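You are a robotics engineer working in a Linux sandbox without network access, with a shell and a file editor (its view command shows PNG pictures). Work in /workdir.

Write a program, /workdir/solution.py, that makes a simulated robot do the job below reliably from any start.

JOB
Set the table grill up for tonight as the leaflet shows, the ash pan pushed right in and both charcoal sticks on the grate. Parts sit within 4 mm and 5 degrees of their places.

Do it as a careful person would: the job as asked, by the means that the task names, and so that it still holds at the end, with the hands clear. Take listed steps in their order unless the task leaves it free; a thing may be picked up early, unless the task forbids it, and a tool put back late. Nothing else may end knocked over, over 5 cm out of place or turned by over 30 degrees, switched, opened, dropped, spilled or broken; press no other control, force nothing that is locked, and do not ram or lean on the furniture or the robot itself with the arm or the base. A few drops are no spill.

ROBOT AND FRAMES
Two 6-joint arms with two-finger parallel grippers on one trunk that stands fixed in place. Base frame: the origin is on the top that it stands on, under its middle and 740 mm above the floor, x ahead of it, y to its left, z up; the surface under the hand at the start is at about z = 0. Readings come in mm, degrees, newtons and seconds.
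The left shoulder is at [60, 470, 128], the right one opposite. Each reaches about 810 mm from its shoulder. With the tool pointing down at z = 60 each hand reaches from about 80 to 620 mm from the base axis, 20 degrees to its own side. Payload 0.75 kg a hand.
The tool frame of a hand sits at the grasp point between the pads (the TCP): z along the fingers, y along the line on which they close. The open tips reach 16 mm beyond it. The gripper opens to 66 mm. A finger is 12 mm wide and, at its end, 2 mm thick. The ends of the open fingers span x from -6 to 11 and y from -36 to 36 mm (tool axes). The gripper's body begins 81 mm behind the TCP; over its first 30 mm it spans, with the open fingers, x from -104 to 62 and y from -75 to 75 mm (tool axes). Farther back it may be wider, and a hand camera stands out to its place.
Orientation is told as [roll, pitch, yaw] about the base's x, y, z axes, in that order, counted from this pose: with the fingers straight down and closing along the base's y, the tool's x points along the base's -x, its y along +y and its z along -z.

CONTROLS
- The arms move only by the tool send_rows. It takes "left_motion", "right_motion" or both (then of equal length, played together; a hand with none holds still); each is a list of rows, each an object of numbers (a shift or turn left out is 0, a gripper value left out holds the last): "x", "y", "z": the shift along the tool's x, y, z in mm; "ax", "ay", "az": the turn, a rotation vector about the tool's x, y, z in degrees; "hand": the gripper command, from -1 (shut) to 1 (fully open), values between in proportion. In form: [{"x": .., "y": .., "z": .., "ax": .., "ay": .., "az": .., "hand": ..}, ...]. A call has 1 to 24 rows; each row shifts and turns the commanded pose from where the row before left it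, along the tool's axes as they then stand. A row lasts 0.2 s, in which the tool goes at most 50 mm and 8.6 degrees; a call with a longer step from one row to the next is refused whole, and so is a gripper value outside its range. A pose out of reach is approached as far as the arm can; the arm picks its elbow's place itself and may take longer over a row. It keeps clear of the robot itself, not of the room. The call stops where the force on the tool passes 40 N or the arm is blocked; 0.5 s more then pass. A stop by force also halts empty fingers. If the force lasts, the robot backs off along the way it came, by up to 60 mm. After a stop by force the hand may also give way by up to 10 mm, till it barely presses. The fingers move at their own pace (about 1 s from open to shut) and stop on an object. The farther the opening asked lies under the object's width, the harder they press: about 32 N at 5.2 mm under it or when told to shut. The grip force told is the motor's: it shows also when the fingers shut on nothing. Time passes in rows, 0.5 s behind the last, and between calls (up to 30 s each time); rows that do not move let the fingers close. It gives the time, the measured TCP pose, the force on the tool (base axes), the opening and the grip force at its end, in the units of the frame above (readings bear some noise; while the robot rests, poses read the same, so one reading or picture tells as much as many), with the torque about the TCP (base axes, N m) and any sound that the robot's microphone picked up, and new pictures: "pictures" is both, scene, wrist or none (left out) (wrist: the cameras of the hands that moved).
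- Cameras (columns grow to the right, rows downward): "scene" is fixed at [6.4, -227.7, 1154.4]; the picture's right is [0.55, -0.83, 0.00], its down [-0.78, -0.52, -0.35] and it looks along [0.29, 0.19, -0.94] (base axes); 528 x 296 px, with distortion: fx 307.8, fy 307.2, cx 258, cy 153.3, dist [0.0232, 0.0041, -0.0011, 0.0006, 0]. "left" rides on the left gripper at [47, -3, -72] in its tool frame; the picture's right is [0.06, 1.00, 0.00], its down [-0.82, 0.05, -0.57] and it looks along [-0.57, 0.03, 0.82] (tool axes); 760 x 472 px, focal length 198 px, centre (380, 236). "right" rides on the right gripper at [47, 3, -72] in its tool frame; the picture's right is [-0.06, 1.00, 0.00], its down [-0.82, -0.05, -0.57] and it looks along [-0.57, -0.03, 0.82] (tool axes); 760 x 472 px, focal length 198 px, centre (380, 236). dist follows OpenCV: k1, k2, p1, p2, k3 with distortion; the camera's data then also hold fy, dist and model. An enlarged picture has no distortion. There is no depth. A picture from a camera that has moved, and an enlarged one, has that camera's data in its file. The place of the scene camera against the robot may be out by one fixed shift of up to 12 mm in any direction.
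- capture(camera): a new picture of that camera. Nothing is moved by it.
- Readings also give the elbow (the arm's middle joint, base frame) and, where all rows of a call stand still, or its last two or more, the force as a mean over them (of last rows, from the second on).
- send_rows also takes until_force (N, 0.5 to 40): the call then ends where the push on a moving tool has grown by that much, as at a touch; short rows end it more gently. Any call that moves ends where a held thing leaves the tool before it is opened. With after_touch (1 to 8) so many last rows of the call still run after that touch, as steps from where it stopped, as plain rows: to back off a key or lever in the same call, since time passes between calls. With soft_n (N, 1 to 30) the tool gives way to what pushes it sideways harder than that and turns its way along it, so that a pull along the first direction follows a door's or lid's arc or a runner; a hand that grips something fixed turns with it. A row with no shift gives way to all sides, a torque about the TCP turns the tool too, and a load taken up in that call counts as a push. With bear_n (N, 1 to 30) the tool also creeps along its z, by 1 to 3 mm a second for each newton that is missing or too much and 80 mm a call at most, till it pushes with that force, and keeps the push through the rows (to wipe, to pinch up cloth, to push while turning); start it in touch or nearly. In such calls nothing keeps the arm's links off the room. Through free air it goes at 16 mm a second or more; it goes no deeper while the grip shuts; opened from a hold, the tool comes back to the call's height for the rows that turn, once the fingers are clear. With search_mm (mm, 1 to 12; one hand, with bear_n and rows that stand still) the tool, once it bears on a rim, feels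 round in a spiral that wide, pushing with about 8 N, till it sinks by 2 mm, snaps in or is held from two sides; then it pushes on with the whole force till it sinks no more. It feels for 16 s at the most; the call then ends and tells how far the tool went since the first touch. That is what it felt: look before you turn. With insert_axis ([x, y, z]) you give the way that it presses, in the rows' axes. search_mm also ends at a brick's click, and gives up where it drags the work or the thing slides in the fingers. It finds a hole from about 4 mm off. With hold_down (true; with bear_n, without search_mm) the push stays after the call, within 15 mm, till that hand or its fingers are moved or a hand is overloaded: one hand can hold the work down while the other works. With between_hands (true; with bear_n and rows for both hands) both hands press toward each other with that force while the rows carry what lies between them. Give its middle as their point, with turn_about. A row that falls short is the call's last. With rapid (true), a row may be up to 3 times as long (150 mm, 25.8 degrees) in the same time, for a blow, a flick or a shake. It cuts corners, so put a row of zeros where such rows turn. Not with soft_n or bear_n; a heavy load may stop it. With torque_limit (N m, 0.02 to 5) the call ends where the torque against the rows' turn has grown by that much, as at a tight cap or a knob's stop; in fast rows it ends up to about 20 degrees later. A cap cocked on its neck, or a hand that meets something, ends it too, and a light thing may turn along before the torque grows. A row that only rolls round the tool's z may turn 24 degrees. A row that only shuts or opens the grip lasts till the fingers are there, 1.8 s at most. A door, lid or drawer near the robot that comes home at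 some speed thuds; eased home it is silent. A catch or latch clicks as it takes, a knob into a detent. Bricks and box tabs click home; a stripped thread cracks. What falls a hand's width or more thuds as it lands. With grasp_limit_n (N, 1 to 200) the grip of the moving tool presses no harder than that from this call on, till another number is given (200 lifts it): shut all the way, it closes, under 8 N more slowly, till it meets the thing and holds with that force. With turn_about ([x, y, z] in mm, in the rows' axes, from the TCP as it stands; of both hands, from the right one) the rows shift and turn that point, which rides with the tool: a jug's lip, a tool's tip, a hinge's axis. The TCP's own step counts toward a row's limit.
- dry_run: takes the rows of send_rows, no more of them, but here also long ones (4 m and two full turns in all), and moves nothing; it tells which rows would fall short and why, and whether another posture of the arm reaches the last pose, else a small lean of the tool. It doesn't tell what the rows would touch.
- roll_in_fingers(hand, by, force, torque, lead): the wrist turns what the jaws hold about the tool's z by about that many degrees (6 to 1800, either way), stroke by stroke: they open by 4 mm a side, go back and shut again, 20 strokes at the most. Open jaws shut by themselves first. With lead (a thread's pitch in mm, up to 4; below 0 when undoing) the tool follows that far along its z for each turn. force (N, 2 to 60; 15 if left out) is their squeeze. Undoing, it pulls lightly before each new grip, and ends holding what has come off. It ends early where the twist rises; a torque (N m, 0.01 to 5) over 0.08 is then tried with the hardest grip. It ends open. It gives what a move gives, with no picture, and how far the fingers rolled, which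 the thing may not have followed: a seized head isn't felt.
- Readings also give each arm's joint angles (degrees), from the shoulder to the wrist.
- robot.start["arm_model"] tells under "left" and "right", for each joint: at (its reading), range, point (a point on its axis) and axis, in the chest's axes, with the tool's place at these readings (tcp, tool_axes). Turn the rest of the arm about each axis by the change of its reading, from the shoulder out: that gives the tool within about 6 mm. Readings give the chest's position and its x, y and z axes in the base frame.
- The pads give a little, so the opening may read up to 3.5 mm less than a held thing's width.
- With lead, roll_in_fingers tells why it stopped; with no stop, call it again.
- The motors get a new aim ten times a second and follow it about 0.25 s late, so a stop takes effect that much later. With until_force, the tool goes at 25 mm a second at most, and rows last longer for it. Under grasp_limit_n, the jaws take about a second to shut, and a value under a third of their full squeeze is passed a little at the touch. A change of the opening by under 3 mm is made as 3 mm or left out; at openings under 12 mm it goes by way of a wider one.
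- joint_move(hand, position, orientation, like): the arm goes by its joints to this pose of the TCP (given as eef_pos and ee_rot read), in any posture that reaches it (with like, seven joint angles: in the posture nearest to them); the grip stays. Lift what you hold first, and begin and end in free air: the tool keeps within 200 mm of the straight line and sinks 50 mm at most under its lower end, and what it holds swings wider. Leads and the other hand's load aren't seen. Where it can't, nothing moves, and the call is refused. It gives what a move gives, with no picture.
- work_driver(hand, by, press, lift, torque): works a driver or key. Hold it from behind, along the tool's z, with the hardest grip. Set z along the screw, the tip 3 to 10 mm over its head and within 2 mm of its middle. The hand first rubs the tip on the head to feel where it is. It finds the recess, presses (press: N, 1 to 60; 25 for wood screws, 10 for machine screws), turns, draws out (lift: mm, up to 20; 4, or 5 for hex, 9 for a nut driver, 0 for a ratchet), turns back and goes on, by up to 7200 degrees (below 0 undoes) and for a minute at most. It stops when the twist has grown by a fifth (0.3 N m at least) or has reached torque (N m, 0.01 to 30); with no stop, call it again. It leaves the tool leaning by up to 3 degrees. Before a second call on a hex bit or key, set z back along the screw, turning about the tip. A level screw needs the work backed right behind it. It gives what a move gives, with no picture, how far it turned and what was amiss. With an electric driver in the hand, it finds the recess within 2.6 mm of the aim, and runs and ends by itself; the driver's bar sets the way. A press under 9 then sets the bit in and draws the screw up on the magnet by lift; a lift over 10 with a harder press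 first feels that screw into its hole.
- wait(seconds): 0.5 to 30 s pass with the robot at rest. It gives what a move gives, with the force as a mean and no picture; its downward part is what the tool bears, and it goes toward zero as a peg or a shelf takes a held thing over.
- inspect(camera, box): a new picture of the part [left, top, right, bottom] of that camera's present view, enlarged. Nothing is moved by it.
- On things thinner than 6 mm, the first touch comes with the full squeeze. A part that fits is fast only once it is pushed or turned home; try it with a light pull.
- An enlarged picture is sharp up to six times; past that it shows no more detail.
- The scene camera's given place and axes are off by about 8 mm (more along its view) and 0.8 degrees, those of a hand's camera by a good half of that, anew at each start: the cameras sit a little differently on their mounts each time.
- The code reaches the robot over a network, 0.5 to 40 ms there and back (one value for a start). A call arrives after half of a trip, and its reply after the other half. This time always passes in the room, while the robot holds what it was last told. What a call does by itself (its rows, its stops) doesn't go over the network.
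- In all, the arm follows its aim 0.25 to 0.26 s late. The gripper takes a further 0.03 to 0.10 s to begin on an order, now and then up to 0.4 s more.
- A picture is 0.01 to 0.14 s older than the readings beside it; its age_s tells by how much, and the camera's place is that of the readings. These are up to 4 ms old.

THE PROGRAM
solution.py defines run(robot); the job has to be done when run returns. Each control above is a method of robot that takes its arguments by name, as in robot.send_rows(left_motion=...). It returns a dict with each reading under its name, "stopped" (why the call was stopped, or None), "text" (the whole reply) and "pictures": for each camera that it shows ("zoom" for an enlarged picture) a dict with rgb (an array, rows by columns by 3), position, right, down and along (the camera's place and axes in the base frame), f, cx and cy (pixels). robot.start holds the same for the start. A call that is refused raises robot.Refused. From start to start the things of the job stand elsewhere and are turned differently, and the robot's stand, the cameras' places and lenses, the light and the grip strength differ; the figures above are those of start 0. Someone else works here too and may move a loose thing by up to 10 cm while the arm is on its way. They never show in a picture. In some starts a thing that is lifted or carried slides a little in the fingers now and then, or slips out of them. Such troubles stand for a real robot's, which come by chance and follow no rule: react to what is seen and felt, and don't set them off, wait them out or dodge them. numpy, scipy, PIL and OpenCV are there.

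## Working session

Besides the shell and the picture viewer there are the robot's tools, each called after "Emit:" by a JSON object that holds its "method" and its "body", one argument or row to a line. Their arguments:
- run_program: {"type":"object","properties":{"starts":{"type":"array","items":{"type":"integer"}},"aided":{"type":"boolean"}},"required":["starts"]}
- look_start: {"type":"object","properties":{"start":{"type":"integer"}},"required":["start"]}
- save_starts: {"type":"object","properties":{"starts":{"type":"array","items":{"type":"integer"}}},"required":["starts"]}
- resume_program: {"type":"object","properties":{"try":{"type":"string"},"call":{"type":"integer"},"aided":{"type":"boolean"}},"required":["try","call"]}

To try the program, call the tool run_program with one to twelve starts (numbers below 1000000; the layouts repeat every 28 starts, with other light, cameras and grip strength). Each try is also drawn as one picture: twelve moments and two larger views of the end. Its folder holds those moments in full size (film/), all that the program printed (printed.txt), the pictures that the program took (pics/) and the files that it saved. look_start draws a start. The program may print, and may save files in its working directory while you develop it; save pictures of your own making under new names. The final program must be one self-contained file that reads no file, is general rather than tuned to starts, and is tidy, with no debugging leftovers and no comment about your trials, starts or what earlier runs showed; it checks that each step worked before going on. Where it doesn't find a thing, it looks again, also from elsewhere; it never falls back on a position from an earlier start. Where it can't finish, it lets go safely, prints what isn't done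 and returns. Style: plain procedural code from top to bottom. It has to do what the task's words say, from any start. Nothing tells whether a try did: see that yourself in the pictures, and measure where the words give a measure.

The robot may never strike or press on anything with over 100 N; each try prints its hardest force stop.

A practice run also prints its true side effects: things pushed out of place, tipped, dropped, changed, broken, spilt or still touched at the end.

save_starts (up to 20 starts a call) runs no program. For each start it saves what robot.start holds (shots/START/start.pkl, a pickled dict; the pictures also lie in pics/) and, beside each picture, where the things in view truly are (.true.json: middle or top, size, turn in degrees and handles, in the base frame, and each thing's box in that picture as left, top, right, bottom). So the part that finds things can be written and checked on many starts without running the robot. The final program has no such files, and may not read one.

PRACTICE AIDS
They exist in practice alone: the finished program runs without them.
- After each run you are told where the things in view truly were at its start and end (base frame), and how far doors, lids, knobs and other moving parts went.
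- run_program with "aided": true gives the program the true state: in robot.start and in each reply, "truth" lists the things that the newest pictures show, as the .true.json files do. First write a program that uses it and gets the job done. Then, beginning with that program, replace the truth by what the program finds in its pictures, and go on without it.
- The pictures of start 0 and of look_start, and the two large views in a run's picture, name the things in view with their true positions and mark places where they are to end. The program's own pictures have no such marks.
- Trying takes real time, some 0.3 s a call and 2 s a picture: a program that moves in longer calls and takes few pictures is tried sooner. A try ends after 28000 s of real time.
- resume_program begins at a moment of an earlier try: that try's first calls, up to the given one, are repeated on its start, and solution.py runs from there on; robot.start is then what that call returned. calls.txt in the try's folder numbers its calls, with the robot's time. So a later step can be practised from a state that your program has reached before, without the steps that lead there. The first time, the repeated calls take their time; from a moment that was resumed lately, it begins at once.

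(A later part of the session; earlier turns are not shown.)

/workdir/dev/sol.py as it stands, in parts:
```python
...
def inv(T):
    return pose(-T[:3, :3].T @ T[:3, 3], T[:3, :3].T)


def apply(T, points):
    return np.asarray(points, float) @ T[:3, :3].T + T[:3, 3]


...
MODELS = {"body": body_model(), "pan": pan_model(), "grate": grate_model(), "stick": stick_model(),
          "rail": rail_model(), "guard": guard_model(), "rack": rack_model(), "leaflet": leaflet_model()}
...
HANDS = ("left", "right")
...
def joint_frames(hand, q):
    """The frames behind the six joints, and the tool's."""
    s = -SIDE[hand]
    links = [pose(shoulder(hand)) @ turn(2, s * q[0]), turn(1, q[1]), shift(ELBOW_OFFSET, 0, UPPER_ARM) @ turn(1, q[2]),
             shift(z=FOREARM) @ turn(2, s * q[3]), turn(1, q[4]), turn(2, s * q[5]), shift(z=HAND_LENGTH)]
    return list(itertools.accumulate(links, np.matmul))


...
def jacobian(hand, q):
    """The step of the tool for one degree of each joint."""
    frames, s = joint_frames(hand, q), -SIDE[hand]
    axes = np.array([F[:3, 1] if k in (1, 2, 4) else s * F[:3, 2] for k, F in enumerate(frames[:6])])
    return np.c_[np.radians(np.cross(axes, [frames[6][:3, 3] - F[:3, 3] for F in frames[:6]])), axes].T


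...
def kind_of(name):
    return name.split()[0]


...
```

Emit:
{"method": "run_program", "body": {
  "starts": [56,57,58,63,70,76],
  "aided": true
}}

```text
start 56: the program ran to its end; ended at 1868 s after 852 calls; force stops 1, the hardest at 40 N; side effects: none; picture: runs/021_start56/film.png
truly, at the start (base frame, mm): table grill body middle [182.0, 87.0, 73.0], turned -92.0 degrees; ash pan middle [132.0, -275.0, 17.0], turned 145.0 degrees; fire grate middle [491.0, 63.0, 20.0], turned -159.0 degrees; charcoal stick middle [224.0, -107.0, 16.0], turned -104.0 degrees; steel rail middle [324.0, -88.0, 7.0], turned 103.0 degrees; charcoal stick middle [251.0, -451.0, 16.0], turned -154.0 degrees; steel rail middle [397.0, -183.0, 7.0], turned -82.0 degrees; wind guard middle [520.0, -202.0, 30.0], turned -63.0 degrees; grill rack middle [263.0, 373.0, 12.0], turned -124.0 degrees; leaflet middle [586.0, 435.0, 133.0], turned -82.0 degrees
truly, at the end (base frame, mm): table grill body middle [214.0, 93.0, 73.0], turned -109.0 degrees; ash pan middle [184.0, 102.0, 45.0], turned -109.0 degrees; fire grate middle [164.0, -91.0, 20.0], turned 172.0 degrees; charcoal stick middle [115.0, -43.0, 29.0], turned -128.0 degrees; steel rail middle [321.0, -118.0, 7.0], turned -95.0 degrees; charcoal stick middle [251.0, -451.0, 16.0], turned -154.0 degrees; steel rail middle [397.0, -183.0, 7.0], turned -82.0 degrees; wind guard middle [520.0, -202.0, 30.0], turned -63.0 degrees; grill rack middle [352.0, 382.0, 12.0], turned 172.0 degrees; leaflet middle [586.0, 435.0, 133.0], turned -82.0 degrees
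Trying again: the rail 2 is not where it should be.
Trying again: the pan caught on its way in.
Trying again: the stick 1 was not gripped.
Trying again: out of the right arm's reach.
Trying again: the body is not where it should be.
Trying again: the stick 1 was not found.
Trying again: the stick 1 was not found.
Trying again: the guard was not found.
Trying again: the guard was not found.
Trying again: the guard was not found.
Trying again: no hand gets to a place to look from.
Trying again: the rail 1 was not found.
Trying again: the stick 2 was not found.
Trying again: no way was found to bring the stick 1 to its seat.
Not done: stick 1, stick 2, rail 1, rail 2, guard, rack.

start 57: the program ran to its end; ended at 3352 s after 2059 calls; force stops 0; side effects: none; picture: runs/021_start57/film.png
truly, at the start (base frame, mm): table grill body middle [241.0, 20.0, 73.0], turned 122.0 degrees; ash pan middle [290.0, -291.0, 17.0], turned -87.0 degrees; fire grate middle [505.0, 283.0, 20.0], turned -89.0 degrees; charcoal stick middle [224.0, -182.0, 16.0], turned -82.0 degrees; steel rail middle [521.0, 30.0, 7.0], turned 149.0 degrees; charcoal stick middle [342.0, -460.0, 16.0], turned 118.0 degrees; steel rail middle [419.0, -244.0, 7.0], turned -102.0 degrees; wind guard middle [623.0, -246.0, 30.0], turned -119.0 degrees; grill rack middle [305.0, 361.0, 12.0], turned 151.0 degrees
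truly, at the end (base frame, mm): table grill body middle [241.0, 20.0, 73.0], turned 122.0 degrees; ash pan middle [268.0, 37.0, 45.0], turned 122.0 degrees; fire grate middle [240.0, 20.0, 78.0], turned -58.0 degrees; charcoal stick middle [268.0, -26.0, 82.0], turned 122.0 degrees; steel rail middle [402.0, 241.0, 7.0], turned 62.0 degrees; charcoal stick middle [342.0, -460.0, 16.0], turned 118.0 degrees; steel rail middle [412.0, -254.0, 7.0], turned 27.0 degrees; wind guard middle [623.0, -246.0, 30.0], turned -119.0 degrees; grill rack middle [305.0, 361.0, 12.0], turned 151.0 degrees
Trying again: the body is not where it should be.
Trying again: the stick 1 is not where it should be.
Trying again: no way was found to bring the stick 1 to its seat.
Trying again: no way was found to bring the stick 1 to its seat.
Trying again: no way was found to bring the stick 1 to its seat.
Trying again: no way was found to bring the stick 1 to its seat.
Trying again: no way was found to bring the stick 1 to its seat.
Trying again: no way was found to bring the stick 1 to its seat.
Trying again: no way was found to bring the stick 1 to its seat.
Trying again: no way was found to bring the stick 1 to its seat.
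Trying again: no way was found to bring the stick 1 to its seat.
Trying again: no way was found to bring the stick 1 to its seat.
Trying again: no way was found to bring the stick 1 to its seat.
Trying again: no way was found to bring the stick 1 to its seat.
Not done: stick 1, stick 2, rail 1, rail 2, guard, rack.

start 58: the program ran to its end; ended at 3217 s after 1911 calls; force stops 0; side effects: none; picture: runs/021_start58/film.png
truly, at the start (base frame, mm): table grill body middle [556.0, -102.0, 73.0], turned 30.0 degrees; ash pan middle [300.0, -395.0, 17.0], turned -98.0 degrees; fire grate middle [471.0, 225.0, 20.0], turned -85.0 degrees; charcoal stick middle [194.0, -217.0, 16.0], turned -89.0 degrees; steel rail middle [332.0, -77.0, 7.0], turned -99.0 degrees; charcoal stick middle [239.0, -608.0, 16.0], turned 66.0 degrees; steel rail middle [650.0, -376.0, 7.0], turned -130.0 degrees; wind guard middle [500.0, -408.0, 30.0], turned -88.0 degrees; grill rack middle [205.0, 206.0, 12.0], turned -58.0 degrees; leaflet middle [655.0, 257.0, 133.0], turned -92.0 degrees
truly, at the end (base frame, mm): table grill body middle [449.0, -129.0, 73.0], turned 0.0 degrees; ash pan middle [448.0, -160.0, 45.0], turned 0.0 degrees; fire grate middle [448.0, -128.0, 78.0], turned 180.0 degrees; charcoal stick middle [397.0, -129.0, 82.0], turned 0.0 degrees; steel rail middle [129.0, -171.0, 7.0], turned 81.0 degrees; charcoal stick middle [239.0, -608.0, 16.0], turned 66.0 degrees; steel rail middle [466.0, -423.0, 7.0], turned -53.0 degrees; wind guard middle [413.0, -460.0, 30.0], turned 119.0 degrees; grill rack middle [205.0, 206.0, 12.0], turned -58.0 degrees
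Trying again: the right arm was stopped in row 8 (right hand): the arm was blocked; the commanded pose is now the measured one.
Trying again: the stick 1 is not where it should be.
Trying again: no way was found to bring the stick 1 to its seat.
Trying again: no way was found to bring the stick 1 to its seat.
Trying again: no way was found to bring the stick 1 to its seat.
Trying again: the right arm was stopped in row 6 (right hand): the held thing left the tool; the commanded pose is now the measured one.
Trying again: no way was found to bring the stick 1 to its seat.
Trying again: no way was found to bring the stick 1 to its seat.
Trying again: the right arm was stopped in row 5 (right hand): the held thing left the tool; the commanded pose is now the measured one.
Trying again: no way was found to bring the stick 1 to its seat.
Trying again: no way was found to bring the stick 1 to its seat.
Trying again: no way was found to bring the stick 1 to its seat.
Trying again: no way was found to bring the stick 1 to its seat.
Trying again: the right arm was stopped in row 6 (right hand): the held thing left the tool; the commanded pose is now the measured one.
Not done: stick 1, stick 2, rail 1, rail 2, guard, rack.

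start 63: the program ran to its end; ended at 1310 s after 679 calls; force stops 0; side effects: none; picture: runs/021_start63/film.png
truly, at the start (base frame, mm): table grill body middle [391.0, -74.0, 73.0], turned -11.0 degrees; ash pan middle [227.0, -345.0, 17.0], turned -99.0 degrees; fire grate middle [458.0, 288.0, 20.0], turned 92.0 degrees; charcoal stick middle [138.0, -191.0, 16.0], turned -88.0 degrees; steel rail middle [356.0, -334.0, 7.0], turned -92.0 degrees; charcoal stick middle [228.0, -548.0, 16.0], turned 0.0 degrees; steel rail middle [428.0, -341.0, 7.0], turned -91.0 degrees; wind guard middle [533.0, -355.0, 30.0], turned -112.0 degrees; grill rack middle [212.0, 283.0, 12.0], turned -79.0 degrees; leaflet middle [629.0, 330.0, 133.0], turned -90.0 degrees
truly, at the end (base frame, mm): table grill body middle [391.0, -74.0, 73.0], turned -11.0 degrees; ash pan middle [385.0, -105.0, 45.0], turned -11.0 degrees; fire grate middle [390.0, -72.0, 78.0], turned -11.0 degrees; charcoal stick middle [337.0, -64.0, 82.0], turned -12.0 degrees; steel rail middle [384.0, -111.0, 124.0], turned 169.0 degrees; charcoal stick middle [446.0, -84.0, 82.0], turned -12.0 degrees; steel rail middle [397.0, -37.0, 124.0], turned 169.0 degrees; wind guard middle [400.0, -32.0, 155.0], turned -12.0 degrees; grill rack middle [385.0, -107.0, 131.0], turned -12.0 degrees
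Trying again: no free way for the right arm.
Trying again: no free way for the right arm.
Trying again: no free way for the right arm.
Trying again: the grate caught on its way in.
Trying again: the right arm was stopped in row 6 (right hand): the held thing left the tool; the commanded pose is now the measured one.
Trying again: the right arm was stopped in row 4 (right hand): the held thing left the tool; the commanded pose is now the measured one.
Trying again: the rack is not where it should be.
Trying again: the rack is not where it should be.
The grill is set up.

start 70: the program ran to its end; ended at 1005 s after 520 calls; force stops 0; side effects: none; picture: runs/021_start70/film.png
truly, at the start (base frame, mm): table grill body middle [385.0, 172.0, 73.0], turned -91.0 degrees; ash pan middle [213.0, -144.0, 17.0], turned -92.0 degrees; fire grate middle [355.0, 471.0, 20.0], turned -103.0 degrees; charcoal stick middle [236.0, 15.0, 16.0], turned -77.0 degrees; steel rail middle [336.0, -152.0, 7.0], turned -96.0 degrees; charcoal stick middle [170.0, -320.0, 16.0], turned 33.0 degrees; steel rail middle [612.0, 99.0, 7.0], turned -146.0 degrees; wind guard middle [421.0, -122.0, 30.0], turned -91.0 degrees; grill rack middle [142.0, 210.0, 12.0], turned -5.0 degrees
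truly, at the end (base frame, mm): table grill body middle [385.0, 172.0, 73.0], turned -91.0 degrees; ash pan middle [354.0, 171.0, 45.0], turned -91.0 degrees; fire grate middle [385.0, 175.0, 78.0], turned -91.0 degrees; charcoal stick middle [386.0, 229.0, 82.0], turned 89.0 degrees; steel rail middle [423.0, 172.0, 124.0], turned -91.0 degrees; charcoal stick middle [385.0, 117.0, 82.0], turned 89.0 degrees; steel rail middle [348.0, 173.0, 124.0], turned -91.0 degrees; wind guard middle [429.0, 172.0, 155.0], turned -91.0 degrees; grill rack middle [353.0, 172.0, 131.0], turned -91.0 degrees; leaflet middle [616.0, 566.0, 133.0], turned -92.0 degrees
Trying again: the grate is not where it should be.
Trying again: the left hand did not get to the rail 1.
Trying again: the left hand did not get to the rail 1.
Trying again: the rack is not where it should be.
The grill is set up.

start 76: the program ran to its end; ended at 1695 s after 820 calls; force stops 0; side effects: none; picture: runs/021_start76/film.png
truly, at the start (base frame, mm): table grill body middle [320.0, -54.0, 73.0], turned -6.0 degrees; ash pan middle [222.0, -344.0, 17.0], turned -87.0 degrees; fire grate middle [437.0, 233.0, 20.0], turned -97.0 degrees; charcoal stick middle [97.0, -119.0, 16.0], turned -78.0 degrees; steel rail middle [447.0, -319.0, 7.0], turned 92.0 degrees; charcoal stick middle [263.0, -512.0, 16.0], turned 145.0 degrees; steel rail middle [383.0, -369.0, 7.0], turned -78.0 degrees; wind guard middle [580.0, -235.0, 30.0], turned -100.0 degrees; grill rack middle [225.0, 243.0, 12.0], turned 53.0 degrees; leaflet middle [629.0, 330.0, 133.0], turned -90.0 degrees
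truly, at the end (base frame, mm): table grill body middle [320.0, -54.0, 73.0], turned -6.0 degrees; ash pan middle [317.0, -86.0, 45.0], turned -6.0 degrees; fire grate middle [376.0, 153.0, 20.0], turned -93.0 degrees; charcoal stick middle [97.0, -119.0, 16.0], turned -78.0 degrees; steel rail middle [447.0, -319.0, 7.0], turned 92.0 degrees; charcoal stick middle [263.0, -512.0, 16.0], turned 145.0 degrees; steel rail middle [383.0, -369.0, 7.0], turned -78.0 degrees; wind guard middle [580.0, -235.0, 30.0], turned -100.0 degrees; grill rack middle [225.0, 243.0, 12.0], turned 53.0 degrees
Trying again: the grate caught on its way in.
Trying again: the grate caught on its way in.
Trying again: the grate caught on its way in.
Trying again: the grate caught on its way in.
Trying again: the grate caught on its way in.
Trying again: the grate caught on its way in.
Trying again: the grate caught on its way in.
Trying again: the grate caught on its way in.
Trying again: the grate caught on its way in.
Trying again: the grate caught on its way in.
Trying again: the grate caught on its way in.
Trying again: the grate caught on its way in.
Trying again: the grate caught on its way in.
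Trying again: the grate caught on its way in.
Not done: grate, stick 1, stick 2, rail 1, rail 2, guard, rack.
```

```bash
cd /workdir; grep -n -m1 -B22 "TROUBLE" runs/021_start76/log.txt | cut -c1-150; cd dev; cat > dr3.py <<'EOF'
from dv import *
import glob
def recs(f):
    f=open(f,'rb')
    while True:
        try: yield pickle.load(f)
        except EOFError: return
R=[dict(r,run=p) for p in sorted(glob.glob('/workdir/runs/%s*/drives.pkl'%sys.argv[1])) for r in recs(p)]
R=[r for r in R if r['free']]
print(len(R))
# needed lead = lead used + (wanted - read)
kinds=['pan','grate','stick','rail','guard','rack']
for j in range(6):
    X=[];Y=[]
    for r in R:
        if r['way'][j]==0 or abs(r['q'][j]-r['start'][j])<1: continue
        h=r['hand']; F=joint_frames(h,r['q']); J=jacobian(h,r['q']); s=r['way'][j]
        ax=J[3:,j]
        def tq(p): return np.cross(ax,p-F[j][:3,3])[2]/1000
        w=F[3][:3,3]; t=F[6][:3,3]; e=F[2][:3,3]
        c=apply(F[6]@inv(r['grasp']),MODELS[kind_of(r['holds'])]['middle']) if r['holds'] else t
        g=[tq(e)*(j==1),tq(w)*(j in(1,2)),tq((w+t)/2)]
        l=[tq(c)*(r['holds'] is not None and kind_of(r['holds'])==k) for k in kinds]
        X.append(g+l+[s,s*abs(sum(g))]+[s*abs(sum(l[1:2]))]); Y.append(r['lead'][j]+r['q'][j]-r['read'][j])
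    X=np.array(X);Y=np.array(Y); w=np.ones(len(Y))
    for _ in range(6):
        b=np.linalg.solve(X.T@(X*w[:,None])+1e-4*np.eye(X.shape[1]),X.T@(w*Y)); res=Y-X@b; w=1/(1+(res/0.15)**2)
    print(j,len(Y),b,'mad %.3f'%np.median(abs(res)),'p90 %.3f'%np.percentile(abs(res),90))
EOF
python3 dr3.py 021
```

```text
57-101 t238 observe body #30 0.89/0.89/155 [ 0.1  0.1  0.   0.  -0.   0. ]
58-101 t238 down pan [ 0.3  0.2 -0.2 -0.5  0.1  0. ] [0.6 0.9]
59-107 t246 observe body #31 0.88/0.87/307 [-0.1 -0.3 -0.2 -0.2  0.  -0. ]
60-107 t246 observe pan #31 0.81/0.67/109 [-0.4 -0.4 -0.9 -0.1 -0.1 -0.1]
61-107 t246 sits pan [0.4 0.4 0.9 0.1 0.1 0.1]
62-107 t246 plan grate left [-0.  -0.3 -0.9]
63-110 t256 observe grate #32 0.84/0.77/630 [-0.1 -0.2 -0.1  0.6  0.4  0.1]
64-112 t258 observe grate #33 0.82/0.78/590 [ 0.3 -0.  -0.1  0.   0.2 -0.1]
65-113 t260 ease [-0.8  0.9 -1.6  0.2  0.  -0.2] [ 1.4 -1.7  4.6]
66-114 t261 ease [-0.2  1.3 -1.4  0.3  0.2 -0.1] [ 1.5 -1.7  3.9]
67-115 t262 observe grate #34 0.76/0.65/489 [-0.2 -0.1 -0.  -0.3 -0.1  0.1]
68-116 t263 shut grate [-0.9 -0.3  1.3] 7.8
69-119 t267 load grate #35 0.77/0.70/491 [-0.5  0.4  0.3 -0.8  0.4  0. ]
70-122 t277 load grate #36 0.70/0.61/481 [-0.   0.1  0.1  0.2  0.  -0. ]
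71-122 t277 observe body #36 0.82/0.77/138 [-1.8 -0.9  0.7 -0.4  0.2 -0.1]
72-124 t280 ease [ 0.5  0.9  5.  -0.9 -0.3  0.2] [ 13.  -22.4   0.5]
73-125 t280 load grate #37 0.70/0.59/481 [-0.   0.  -0.   0.1 -0.1  0. ]
74-125 t280 observe body #37 0.89/0.84/141 [ 0.1 -0.1 -0.1 -0.  -0.   0. ]
75-129 t284 settled grate [-0.  -0.8  1.  -0.3 -0.1 -0. ]
76-130 t285 ease [ 0.4 -0.8  5.5 -0.6 -0.1 -0.2] [  9.  -16.2   0.1]
77-131 t287 ease [ 0.8 -0.8  4.9 -0.3 -0.2 -0.2] [ 1.5 -3.5  0.9]
78-132 t288 ease [ 0.1 -1.6  6.2 -0.7 -0.3 -0.3] [ 3.2 -3.4  0.3]
79:132 t288 TROUBLE the grate caught on its way in
1847
0 1066 [0.   0.   0.   0.   0.   0.   0.   0.   0.   0.17 0.   0.  ] mad 0.106 p90 0.288
1 1444 [ 0.73 -0.1   2.15  0.07  1.09  0.27  0.34  0.45  0.02  0.14  0.61  0.41] mad 0.128 p90 0.373
2 1478 [ 0.    0.92  0.72  0.39  0.38 -0.39  0.13 -0.28  0.58  0.47 -0.09  0.35] mad 0.195 p90 0.534
3 858 [ 0.    0.    3.44  1.85  3.55  2.2   0.07  5.    5.78  0.08  3.67 -1.06] mad 0.101 p90 0.238
4 1422 [ 0.    0.    2.63  0.08  3.    2.24  0.45  2.49 -3.18  0.17 -0.03  0.56] mad 0.148 p90 0.411
5 1212 [ 0.    0.   -0.    2.68  0.79  0.19  0.53 -5.23  0.54  0.2   0.   -1.1 ] mad 0.147 p90 0.367
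```

```bash
cd /workdir/dev; cat > dr4.py <<'EOF'
from dv import *
import glob
def recs(f):
    f=open(f,'rb')
    while True:
        try: yield pickle.load(f)
        except EOFError: return
R=[dict(r,run=p.split('/')[-2]) for p in sorted(glob.glob('/workdir/runs/%s*/drives.pkl'%sys.argv[1])) for r in recs(p)]
kinds=['pan','grate','stick','rail','guard','rack']
for r in R:
    h=r['hand']; F=joint_frames(h,r['q']); J=jacobian(h,r['q'])
    tq=lambda p:np.array([np.cross(J[3:,j],p-F[j][:3,3])[2]/1000 for j in range(6)])
    w=F[3][:3,3]; t=F[6][:3,3]; e=F[2][:3,3]
    r['te']=tq(e); r['tw']=tq(w); r['th']=tq(w+0.45*(t-w)); r['tl']=tq(apply(F[6]@inv(r['grasp']),MODELS[kind_of(r['holds'])]['middle'])) if r['holds'] else np.zeros(6)
    r['need']=r['lead']+r['q']-r['read']
def fit(X,Y):
    X=np.array(X);Y=np.array(Y); w=np.ones(len(Y))
    for _ in range(8):
        b=np.linalg.solve(X.T@(X*w[:,None])+1e-4*np.eye(X.shape[1]),X.T@(w*Y)); res=Y-X@b; w=1/(1+(res/0.1)**2)
    return b,res
if __name__=='__main__':
  for j in (0,1,2,4):
    for run in sorted({r['run'] for r in R})[1:5]:
      for h in HANDS:
        S=[r for r in R if r['run']==run and r['hand']==h and not r['holds'] and r['way'][j] and abs(r['q'][j]-r['start'][j])>0.7]
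        if len(S)<30: continue
        X=[[1,r['te'][j]*(j==1),r['tw'][j]*(j in(1,2)),r['th'][j]*(j>2),r['way'][j],r['way'][j]*abs(r['th'][j]), r['way'][j]*(r['rows']>8)] for r in S]
        b,res=fit(X,[r['need'][j] for r in S]); print(j,run,h[0],len(S),b,'mad %.3f p90 %.3f'%(np.median(abs(res)),np.percentile(abs(res),90)))
EOF
python3 dr4.py 021
```

```text
0 021_start57 l 115 [-0.02  0.    0.    0.    0.34  0.   -0.15] mad 0.109 p90 0.315
0 021_start57 r 86 [0.   0.   0.   0.   0.08 0.   0.08] mad 0.122 p90 0.340
0 021_start58 l 79 [-0.04  0.    0.    0.    0.16  0.   -0.02] mad 0.115 p90 0.253
0 021_start58 r 142 [ 0.02  0.    0.    0.    0.25  0.   -0.08] mad 0.107 p90 0.362
0 021_start63 l 47 [0.01 0.   0.   0.   0.06 0.   0.15] mad 0.119 p90 0.338
0 021_start63 r 71 [-0.02  0.    0.    0.    0.15  0.   -0.07] mad 0.093 p90 0.370
0 021_start70 l 55 [-0.    0.    0.    0.    0.16  0.   -0.01] mad 0.096 p90 0.289
0 021_start70 r 31 [-0.05  0.    0.    0.    0.23  0.   -0.05] mad 0.061 p90 0.224
1 021_start57 l 518 [-0.14  1.49  1.44  0.    0.27  1.2  -0.14] mad 0.132 p90 0.355
1 021_start57 r 105 [-0.17  1.26  1.44  0.   -0.06  2.   -0.05] mad 0.104 p90 0.361
1 021_start58 l 86 [ 1.13 -3.93  6.32  0.    0.05  1.47 -0.07] mad 0.111 p90 0.291
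1 021_start58 r 501 [ 0.89 -2.38  5.35  0.   -0.09  1.97  0.01] mad 0.148 p90 0.390
1 021_start63 l 58 [ 0.74 -1.54  4.84  0.   -0.07  1.9   0.07] mad 0.120 p90 0.444
1 021_start63 r 124 [ 0.59 -0.92  4.08  0.    0.17  1.25 -0.01] mad 0.146 p90 0.447
1 021_start70 l 103 [ 0.13  0.63  2.72  0.   -0.12  2.21  0.03] mad 0.101 p90 0.449
1 021_start70 r 38 [-0.12  1.13  1.81  0.   -0.1   2.39 -0.13] mad 0.081 p90 0.277
2 021_start57 l 497 [0.23 0.   2.56 0.   0.21 0.61 0.04] mad 0.186 p90 0.492
2 021_start57 r 106 [ 0.97  0.    5.22  0.   -0.44  3.18 -0.08] mad 0.149 p90 0.567
2 021_start58 l 84 [-1.47  0.   -4.06  0.    2.04 -6.02  0.01] mad 0.146 p90 0.444
2 021_start58 r 510 [-0.    0.    1.31  0.    0.08  1.33 -0.05] mad 0.173 p90 0.437
2 021_start63 l 58 [-2.71  0.   -8.42  0.    2.94 -8.76 -0.05] mad 0.175 p90 0.623
2 021_start63 r 141 [-0.24  0.    0.82  0.    0.75 -0.86  0.07] mad 0.233 p90 0.580
2 021_start70 l 107 [-0.76  0.   -1.19  0.    1.08 -2.25  0.04] mad 0.241 p90 0.804
2 021_start70 r 38 [ 0.6   0.    3.88  0.   -0.14  1.98 -0.  ] mad 0.130 p90 0.436
4 021_start57 l 524 [ 0.08  0.    0.    6.44  0.24  1.9  -0.08] mad 0.177 p90 0.414
4 021_start57 r 105 [ 0.05  0.    0.   11.45  0.22 -3.19 -0.11] mad 0.103 p90 0.373
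4 021_start58 l 82 [-0.05  0.    0.   -2.85  0.1   1.18  0.  ] mad 0.115 p90 0.479
4 021_start58 r 527 [-0.02  0.    0.   -3.24  0.2   2.82 -0.07] mad 0.169 p90 0.415
4 021_start63 l 56 [-0.03  0.    0.   -2.92  0.24 -2.57 -0.  ] mad 0.145 p90 0.481
4 021_start63 r 143 [ 0.01  0.    0.    6.04  0.28 -3.5  -0.06] mad 0.158 p90 0.501
4 021_start70 l 111 [-0.02  0.    0.    4.3   0.27  0.54 -0.12] mad 0.198 p90 0.503
4 021_start70 r 37 [-0.02  0.    0.    0.23  0.14  2.34  0.05] mad 0.070 p90 0.308
```

```bash
cd /workdir/dev; cat > dr5.py <<'EOF'
from dr4 import *
for j in range(6):
    S=[r for r in R if r['way'][j] and r['way'][j]*(r['read'][j]-r['start'][j])>0.8 and (r['free'] or r['holds'] is None or r['rows']>3)]
    X=[[r['te'][j]*(j==1),r['tw'][j]*(j in(1,2)),r['th'][j]*(j>2),r['way'][j],r['way'][j]*abs(r['th'][j])*(j>0),r['way'][j]*abs(r['tl'][j])*(r['holds']=='grate')]+[r['tl'][j]*(kind_of(r['holds'] or 'x')==k) for k in kinds] for r in S]
    b,res=fit(X,[r['need'][j] for r in S]); print(j,len(S),b,'mad %.3f p90 %.3f'%(np.median(abs(res)),np.percentile(abs(res),90)),[sum(kind_of(r['holds'] or 'x')==k for r in S) for k in kinds])
S=[r for r in R if r['run'].endswith('76') and r['holds']=='grate'][:26]
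for r in S: print(r['call'],r['rows'],r['way'],r['need'],r['read']-r['start'],r['tl'][[1,2,4]])
EOF
python3 dr5.py 021
```

```text
0 1172 [0.   0.   0.   0.17 0.   0.   0.   0.   0.   0.   0.   0.  ] mad 0.111 p90 0.303 [64, 15, 7, 39, 33, 3]
1 2629 [ 0.94  2.06  0.   -0.01  1.8   0.21 -0.03  1.05  0.27  0.28  0.38  0.15] mad 0.136 p90 0.365 [66, 62, 26, 246, 113, 27]
2 2688 [ 0.    1.61  0.    0.37  0.19  0.33  0.29  0.78 -0.58  0.24 -0.24  0.51] mad 0.191 p90 0.512 [74, 105, 53, 273, 119, 50]
3 1032 [0.   0.   6.66 0.08 0.81 0.62 2.38 2.22 1.21 0.25 0.91 1.67] mad 0.106 p90 0.260 [30, 49, 8, 39, 17, 5]
4 2727 [ 0.    0.    2.82  0.2  -0.28  2.22  1.18  0.88  2.71  0.92  2.    6.79] mad 0.169 p90 0.441 [36, 112, 50, 254, 114, 43]
5 1483 [ 0.    0.    0.    0.19 -0.   -1.21  6.71  0.01  0.43 -0.34  2.62  0.36] mad 0.156 p90 0.396 [84, 72, 18, 110, 53, 11]
117 3 [ 0 -1 -1  1  1 -1] [ 0.04 -2.07 -0.77 -0.33 -0.04 -0.32] [ 0.05 -0.44 -0.05  1.09  1.92 -0.7 ] [-0.45 -0.32 -0.07]
118 7 [ 0 -1 -1  1  1 -1] [ 0.03 -2.32 -0.97 -0.21 -0.25  0.15] [ 0.02 -4.16 -3.42  2.05  7.99 -3.4 ] [-0.45 -0.34 -0.07]
121 39 [ 0 -1  1  0 -1 -1] [-0.08 -2.85 -0.47  0.12 -0.29 -0.05] [ 24.05  26.85 -61.61  22.97  34.95 -72.69] [-0.59 -0.36 -0.07]
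123 2 [-1 -1  1  1 -1 -1] [-0.24 -3.14  0.03  0.27 -0.68  0.  ] [-0.12 -0.59  0.55  0.64 -0.59 -0.32] [-0.59 -0.37 -0.07]
124 3 [-1 -1  1  1 -1 -1] [-0.3  -3.39  0.95  0.41 -1.36 -0.18] [-0.02 -0.39  3.41  0.07 -3.22 -0.48] [-0.59 -0.37 -0.07]
126 1 [-1 -1  1  1 -1 -1] [-0.26 -3.31  0.33  0.42 -0.59 -0.2 ] [-0.07 -0.04  0.58  0.11 -0.77 -0.02] [-0.59 -0.37 -0.07]
127 1 [-1 -1  1  1 -1 -1] [-0.21 -3.12  0.02  0.47 -0.56 -0.28] [-0.1  -0.39  0.52  0.06 -0.12  0.02] [-0.59 -0.37 -0.07]
128 1 [ 0 -1 -1  1  0 -1] [ 0.03 -3.08 -0.27  0.2  -0.23  0.05] [-0.01 -0.23 -0.01  0.35  0.   -0.41] [-0.59 -0.37 -0.07]
129 1 [ 0 -1 -1 -1  0  1] [ 0.03 -2.95 -0.3  -0.18 -0.31  0.23] [-0.   -0.3  -0.02 -0.29  0.09  0.31] [-0.59 -0.37 -0.07]
130 6 [ 0  0  1  1 -1 -1] [-0.08 -1.92 -0.49  0.61 -0.23 -0.33] [ 0.12  0.14  4.72 -0.05 -4.39 -0.6 ] [-0.59 -0.37 -0.07]
131 4 [-1  1  1  1 -1 -1] [-0.27 -0.55 -0.65  0.35 -0.03 -0.26] [-0.02  0.18  3.68  0.56 -4.02 -0.91] [-0.59 -0.37 -0.07]
132 5 [ 0  1  1  1 -1 -1] [ 0.03 -0.87 -0.25  0.51 -0.52 -0.38] [-0.05  0.94  2.57  0.19 -3.11 -0.71] [-0.59 -0.37 -0.06]
133 12 [ 0  1 -1 -1  1  1] [-0.1  -0.91 -0.92  0.04 -0.03  0.31] [  0.11  -0.43 -14.56  -1.13  15.29   2.89] [-0.59 -0.37 -0.07]
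136 37 [-1  1 -1 -1 -1  1] [-0.32 -0.58 -1.04 -0.15 -0.43  0.16] [-10.41 -27.01  60.28 -21.15 -35.39  62.99] [-0.45 -0.34 -0.07]
138 7 [-1  1  1  1 -1  1] [-0.13 -0.43 -0.31 -0.08 -0.24  0.24] [-0.77  4.63  2.67  0.69 -7.27  0.21] [-0.45 -0.32 -0.07]
139 3 [ 1  1  1 -1 -1  1] [ 0.37 -0.18 -0.01 -0.93 -0.43  0.83] [ 0.02  0.86  0.34 -0.05 -1.53 -0.08] [-0.45 -0.31 -0.07]
178 3 [ 0 -1 -1  1  1 -1] [ 0.07 -2.1  -1.28  0.57 -0.02 -0.71] [ 0.07 -0.78 -0.5   0.01  2.09  0.1 ] [-0.45 -0.32 -0.07]
179 7 [ 0 -1 -1  1  1 -1] [ 0.01 -2.04 -1.38  0.14  0.21 -0.36] [ 0.06 -4.56 -3.51  2.09  7.76 -2.51] [-0.45 -0.34 -0.08]
182 38 [ 0 -1  1  1 -1 -1] [ 0.05 -2.8  -0.72  0.32 -0.19  0.14] [ 10.53  26.87 -60.02  20.22  35.45 -62.77] [-0.59 -0.37 -0.07]
184 1 [-1 -1  0  1 -1 -1] [-0.11 -2.58 -0.99  0.17 -0.05  0.28] [-0.04 -0.77  0.36  0.5  -0.76 -0.33] [-0.59 -0.37 -0.07]
185 5 [-1 -1  1  1 -1 -1] [-0.18 -2.72 -0.37  0.3  -0.22  0.09] [ 0.02 -0.22  3.86  0.01 -3.31 -0.44] [-0.59 -0.37 -0.07]
187 1 [-1  1 -1  0  1  1] [-0.1  -0.58 -1.46  0.06 -0.    0.07] [-0.02  0.58 -0.56 -0.12  0.96  0.4 ] [-0.59 -0.37 -0.07]
188 1 [-1 -1 -1  1 -1 -1] [-0.14 -2.53 -1.15  0.38 -0.16 -0.12] [ 0.01 -0.47 -0.46 -0.09 -0.36  0.03] [-0.59 -0.37 -0.07]
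189 6 [ 0  0  1  1 -1 -1] [ 0.06 -1.56 -0.53  0.58 -0.49 -0.09] [ 0.01  0.12  4.43 -0.01 -3.68 -0.82] [-0.59 -0.37 -0.07]
190 5 [ 0  1  1  1 -1 -1] [ 0.01 -0.93 -0.12  0.56 -0.71 -0.22] [ 0.05  0.86  3.08  0.37 -3.51 -0.8 ] [-0.59 -0.37 -0.07]
191 9 [-1  1 -1  0  1  1] [-0.15 -0.18 -2.12  0.36  0.38  0.51] [-0.14 -1.01 -9.99 -0.58 10.08  1.57] [-0.59 -0.37 -0.07]
```

```bash
cd /workdir/runs; t(){ grep -n -B$3 "TROUBLE" 021_start$1/log.txt | cut -c1-135 | awk -v n=$2 -v m=$4 'BEGIN{c=1} {if(c>=n&&c<=m)print} /TROUBLE/{c++}' | sed 's/^[0-9]*[-:]//'; }; echo 57; t 57 1 7 2; echo 58; t 58 1 9 2; echo 70;  t 70 2 5 4; echo 63; t 63 1 3 1;  t 63 5 4 8
```

```text
57
83 t225 ease [ 0.1  0.2 -1.2  0.2 -0.1 -0.1] [-0.4  2.1  2.8]
84 t226 ease [-0.4 -0.5 -1.2  0.   0.1  0.1] [ 1.  -1.1  3.9]
85 t227 observe pan #23 0.86/0.69/148 [ 0.4  0.6 -0.   0.1  0.  -0.2]
86 t228 shut pan [ 0.3 -1.  -0.1] 14.0
89 t232 load pan #24 0.87/0.74/74 [-0.1 -5.3 -5.9 -9.8 -0.9  0.4]
92 t243 load pan #25 0.81/0.67/75 [-0.1 -0.3 -0.5 -0.6  0.3 -0. ]
92 t243 observe body #25 0.63/0.00/98 [ 0.   4.8  0.4 -0.2  0.1  0.1]
92 t243 TROUBLE the body is not where it should be
-
221 t465 down stick 1 [-1.  -1.4 -1.1  0.2 -0.4 -0.3] [2.2 1.4]
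227 t471 observe body #62 0.90/0.83/254 [-0.3 -0.1  0.   0.   0.  -0.1]
227 t471 observe stick 1 #62 0.83/0.69/170 [-2.6 -2.1 -0.4  0.1  0.1  0.4]
227 t471 sits stick 1 [-2.6 -2.1  0.4  0.1  0.1 -0.4]
229 t474 observe body #63 0.91/0.88/473 [ 0.4 -0.9 -0.2 -0.1 -0.2 -0. ]
229 t474 observe stick 1 #63 0.87/0.72/184 [-2.4 -2.1 -0.5  0.1 -0.1  0.2]
229 t474 sits stick 1 [-2.4 -2.1  0.5  0.1 -0.1 -0.2]
229 t474 TROUBLE the stick 1 is not where it should be
58
112 t267 observe body #31 0.83/0.75/313 [-1.7  0.1  1.2  0.1  0.1 -0.1]
114 t270 observe body #32 0.82/0.77/272 [ 0.1  0.   0.  -0.1 -0.   0. ]
115 t271 ease [ 1.2  0.8 -0.3 -0.3 -0.1  0.1] [0.6 2.3 4. ]
116 t273 ease [ 0.7  0.9  3.7  0.3 -0.4  0.2] [-2.3 -2.2  1.8]
117 t274 observe body #33 0.74/0.58/231 [ 0.4  0.5  0.4  0.1 -0.1  0.1]
118 t275 shut body [-0.4 -0.9 -4.2] 21.8
119 t276 tow [-22.3  16.6  -0.2  -0.6   0.9   4.1] [22.9 17.  -2.6]
120 t278 tow [-33.2  27.4  -0.6   0.5   1.4   5.6] [26.8 12.2 -1.4]
121 t280 STOP stopped in row 8 (right hand): the arm was blocked; the commanded pose is now the measured one time: 280.5 | left_eef_
121 t280 TROUBLE the right arm was stopped in row 8 (right hand): the arm was blocked; the commanded pose is now the measured one
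-
291 t577 load stick 1 #81 0.55/0.45/179 [-0.1  0.2  0.1  0.2  0.2 -0.1]
291 t577 observe body #81 0.82/0.75/115 [-0.7  1.6 -0.4  0.6  0.1  0. ]
291 t577 down stick 1 [-2.   0.7 -1.7  0.3  0.7  0.2] [2.2 2.2]
297 t584 observe body #82 0.89/0.80/197 [ 0.1 -0.6 -0.2  0.1 -0.1 -0.1]
297 t584 observe stick 1 #82 0.71/0.46/184 [-3.6 -0.6 -0.2  0.  -0.  -0.4]
297 t584 sits stick 1 [-3.6 -0.6  0.2  0.  -0.   0.4]
299 t587 observe body #83 0.90/0.87/439 [ 0.5 -1.  -0.5  0.  -0.  -0.2]
299 t587 observe stick 1 #83 0.70/0.59/191 [-3.2 -0.4  0.2 -0.  -0.  -0.3]
299 t587 sits stick 1 [-3.2 -0.4 -0.2 -0.  -0.   0.3]
299 t587 TROUBLE the stick 1 is not where it should be
70
-
227 t471 aside rail 1 ('left', (0, 0), array([ 0.5, -0.2, -0.8]), array([475.8, 341.1]))
230 t481 observe rail 1 #66 0.91/0.88/157 [ 4.8  0.3  0.2 -0.5 -0.1  0.2]
232 t483 observe rail 1 #67 0.90/0.86/154 [ 0.4 -0.   0.1 -0.3 -0.1  0.1]
234 t486 ease [-2.1  0.2 -4.7  0.5  0.5 -0.4] [-16.5  14.7   0.5]
235 t487 ease [-4.6  0.1 -7.6  0.9  0.9 -0.1] [-2.7  0.5  3. ]
235 t487 TROUBLE the left hand did not get to the rail 1
-
261 t550 observe rack #68 0.93/0.68/658 [-1.2 -1.7 -1.7 -0.1 -0.1 -0.1]
261 t550 aside rail 1 ('left', (0, 0), array([ 0. , -0.4, -0.9]), array([534.8, 284.5]))
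264 t560 observe rail 1 #76 0.87/0.80/169 [-0.6 -2.2 -1.5 -0.1 -0.1 -0.2]
266 t563 observe rail 1 #77 0.89/0.83/163 [ 0.4  0.3 -0.3 -0.  -0.2  0.1]
268 t565 ease [-1.7  1.8 -6.2  0.6  0.9 -0. ] [ 2.3 -1.7  3.7]
268 t565 TROUBLE the left hand did not get to the rail 1
-
452 t865 observe rack #129 0.82/0.81/494 [-1.   1.5  3.9  0.4 -0.2 -0.2]
452 t865 sits rack [ 1.  -1.5 -3.9 -0.4  0.2  0.2]
454 t869 observe body #130 0.74/0.54/275 [ 0.2  2.4  0.8  0.3  0.1 -0.1]
454 t869 observe rack #130 0.91/0.88/601 [-1.  -0.4  3.2  0.2 -0.2 -0.1]
454 t869 sits rack [ 1.   0.4 -3.2 -0.2  0.2  0.1]
454 t869 TROUBLE the rack is not where it should be
63
136 t303 observe grate #39 0.79/0.74/453 [-0.3  0.1 -0.5 -0.  -0.1  0.1]
137 t304 shut grate [-0.6  1.5 -0.8] 7.7
140 t308 load grate #40 0.77/0.71/473 [-0.2 -0.3  0.1  0.2 -0.  -0.1]
140 t308 TROUBLE no free way for the right arm
-
236 t520 ease [-0.5  0.4  0.6 -0.1  0.   0.1] [1.8 1.  5.3]
237 t520 observe grate #68 0.83/0.82/442 [-0.3  0.  -0.5  0.1  0.2  0. ]
238 t522 shut grate [ 0.7  0.4 -0.3] 7.7
240 t526 STOP stopped in row 6 (right hand): the held thing left the tool; the commanded pose is now the measured one time: 525.5 |
240 t526 TROUBLE the right arm was stopped in row 6 (right hand): the held thing left the tool; the commanded pose is now the measu
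-
368 t746 ease [-1.   1.   0.1 -0.  -0.  -0.3] [0.9 1.2 5. ]
369 t747 observe rail 1 #105 0.95/0.94/105 [ 0.3 -0.  -0.2 -0.  -0.1 -0.1]
370 t748 shut rail 1 [-1.2 -0.9 -0.1] 13.3
372 t751 STOP stopped in row 4 (right hand): the held thing left the tool; the commanded pose is now the measured one time: 751.0 |
372 t751 TROUBLE the right arm was stopped in row 4 (right hand): the held thing left the tool; the commanded pose is now the measu
-
554 t1058 sits rack [ 0.5 -0.8 -3.4 -0.1  0.4  0. ]
556 t1062 observe body #157 0.80/0.63/241 [ 0.6  0.5 -0.6  0.1 -0.1 -0.3]
556 t1062 observe rack #157 0.85/0.85/601 [-0.9  0.2  3.6  0.1 -0.3  0.3]
556 t1062 sits rack [ 0.9 -0.2 -3.6 -0.1  0.3 -0.3]
556 t1062 TROUBLE the rack is not where it should be
-
610 t1171 sits rack [ 1.4 -0.8 -3.2 -0.1  0.2 -0.1]
612 t1174 observe body #176 0.82/0.50/370 [ 0.1  0.9 -0.5  0.4  0.   0. ]
612 t1174 observe rack #176 0.87/0.85/638 [-2.   0.1  3.1 -0.1  0.1 -0. ]
612 t1174 sits rack [ 2.  -0.1 -3.1  0.1 -0.1  0. ]
612 t1174 TROUBLE the rack is not where it should be
```

```bash
cd /workdir/runs; grep -v "observe\|load\|ease\|settled" 021_start56/log.txt | cut -c1-150 | sed -n '9,48p'; grep -B3 "TROUBLE the pan caught" 021_start56/log.txt | cut -c1-150; grep -B2 "STOP.*left the tool" 021_start58/log.txt | cut -c1-110
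```

```text
46 t130 tow plan 7 [184.4  88.6] -92 [240. 100.] -105
46 t130 aside rail 2 ('right', (0, 0), array([ 0.,  0., -1.]), array([ 312.7, -101.5]))
50 t168 TROUBLE the rail 2 is not where it should be
78 t242 tow plan 7 [184.4  88.6] -92 [210. 100.] -105
78 t242 aside rail 2 ('right', (0, 0), array([ 0.,  0., -1.]), array([ 326.9, -108.8]))
87 t264 shut rail 2 [ 0.7 -0.3  1.4] 13.2
110 t308 shut body [-0.1 -0.3 -0.7] 21.8
111 t308 tow [11.5  2.6  0.6  0.  -0.9 -2.2] [-14.4   9.4   2.5]
112 t310 tow [ 7.1  3.   0.7  0.  -1.6 -0.4] [-14.4   7.2  -0.3]
113 t311 tow [ 5.1  3.8  0.9  0.3 -1.4  0.1] [-15.9   6.8   0.9]
114 t312 tow [ 3.   4.   1.3  0.3 -1.4  0.8] [-16.2   3.1  -1.9]
115 t313 tow [ 3.8  3.9  1.2  0.4 -1.5  1. ] [-18.3   4.3   1.4]
116 t314 tow [-4.5  0.8  0.9  0.8 -0.9  2.6] [ -4.7  -6.  -12.7]
117 t314 tow [-4.8  0.5  1.   1.  -0.7  2.6] [  4.4 -20.2  -1.7]
123 t320 towed [ 0.   0.9 -0.4  0.2  0.2 -2.3] [1.5 1.8 0.  0.  0.  0.3]
123 t320 aside pan ('right', (49, 0), array([ 0.,  0., -1.]), array([ 132.4, -190.1]))
133 t341 shut pan [-0.4  0.1  0.1] 2.8
145 t356 plan pan left [ 0.   0.2 -1. ]
156 t384 shut pan [-0.1 -0.8 -5.9] 13.3
168 t406 TROUBLE the pan caught on its way in
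205 t493 plan pan left [ 0.   0.2 -1. ]
214 t514 shut pan [-1.2 -0.7 -2.2] 13.3
239 t548 down pan [-1.6 -0.9 -0.3  0.7  0.7 -0.2] [2.  1.6]
245 t554 sits pan [-1.6 -0.2 -1.7  0.7 -0.  -0.2]
245 t554 plan grate left [-0.  -0.3 -0.9]
256 t573 shut grate [-1.2  0.8 -3. ] 7.7
274 t601 down grate [-0.3 -2.2 -0.5 -1.9 -0.1  0.1] [2.4 2.2]
280 t607 sits grate [-0.2 -0.7 -0.7 -0.  -0.1 -0.3]
280 t607 plan stick 1 right [ 0.2 -0.2 -1. ]
291 t630 shut stick 1 [1.4 0.7 0.1] 31.8
291 t630 TROUBLE the stick 1 was not gripped
319 t693 plan stick 1 right [ 0.2 -0.2 -1. ]
328 t710 shut stick 1 [-0.9 -0.5 -2.5] 33.5
331 t714 TROUBLE out of the right arm's reach
365 t789 plan stick 1 right [-0.  -0.2 -1. ]
374 t805 shut stick 1 [ 1.1 -0.2 -0.2] 34.7
387 t826 down stick 1 [-0.   0.4 -0.3  0.1 -0.3  0.2] [0.5 0.5]
393 t842 sits stick 1 [ 6.2  4.7 -2.6 -0.1  0.1 -2.8]
394 t845 STOP stopped in row 8 (right hand): the force on the tool passed its limit at 40 N (the readings are from after the stop); the commanded pose
396 t848 TROUBLE the body is not where it should be
166 t404 observe body #47 0.58/0.57/65 [ 0.   0.1  0.2 -0.1 -0.  -0. ]
167 t405 settled pan [ 0.5 -0.   0.1  0.2  0.  -0.1]
168 t406 ease [ 8.5 -0.6 -0.4  0.3 -0.5 -0.2] [-4.  10.3 -0.3]
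168 t406 TROUBLE the pan caught on its way in
823 t1450 observe rail 1 #240 0.92/0.86/103 [ 0.2 -0.  -0.   0.  -0.1  0.1]
824 t1451 shut rail 1 [ 0.1  0.  -0.4] 13.2
826 t1454 STOP stopped in row 6 (right hand): the held thing left the tool; the commanded pose is now the meas
--
1273 t2160 load guard #371 0.90/0.85/175 [ 0.2  0.6 -0.5  0.8 -0.3 -0.1]
1276 t2169 load guard #372 0.85/0.79/176 [ 0.2 -0.3  0.5 -0.2 -0.3 -0. ]
1277 t2171 STOP stopped in row 5 (right hand): the held thing left the tool; the commanded pose is now the mea
--
1904 t3205 observe rail 1 #560 0.93/0.90/103 [ 0.2 -0.2 -0.3 -0.   0.1  0.1]
1905 t3206 shut rail 1 [ 0.2  0.1 -0.4] 13.2
1907 t3210 STOP stopped in row 6 (right hand): the held thing left the tool; the commanded pose is now the mea
```

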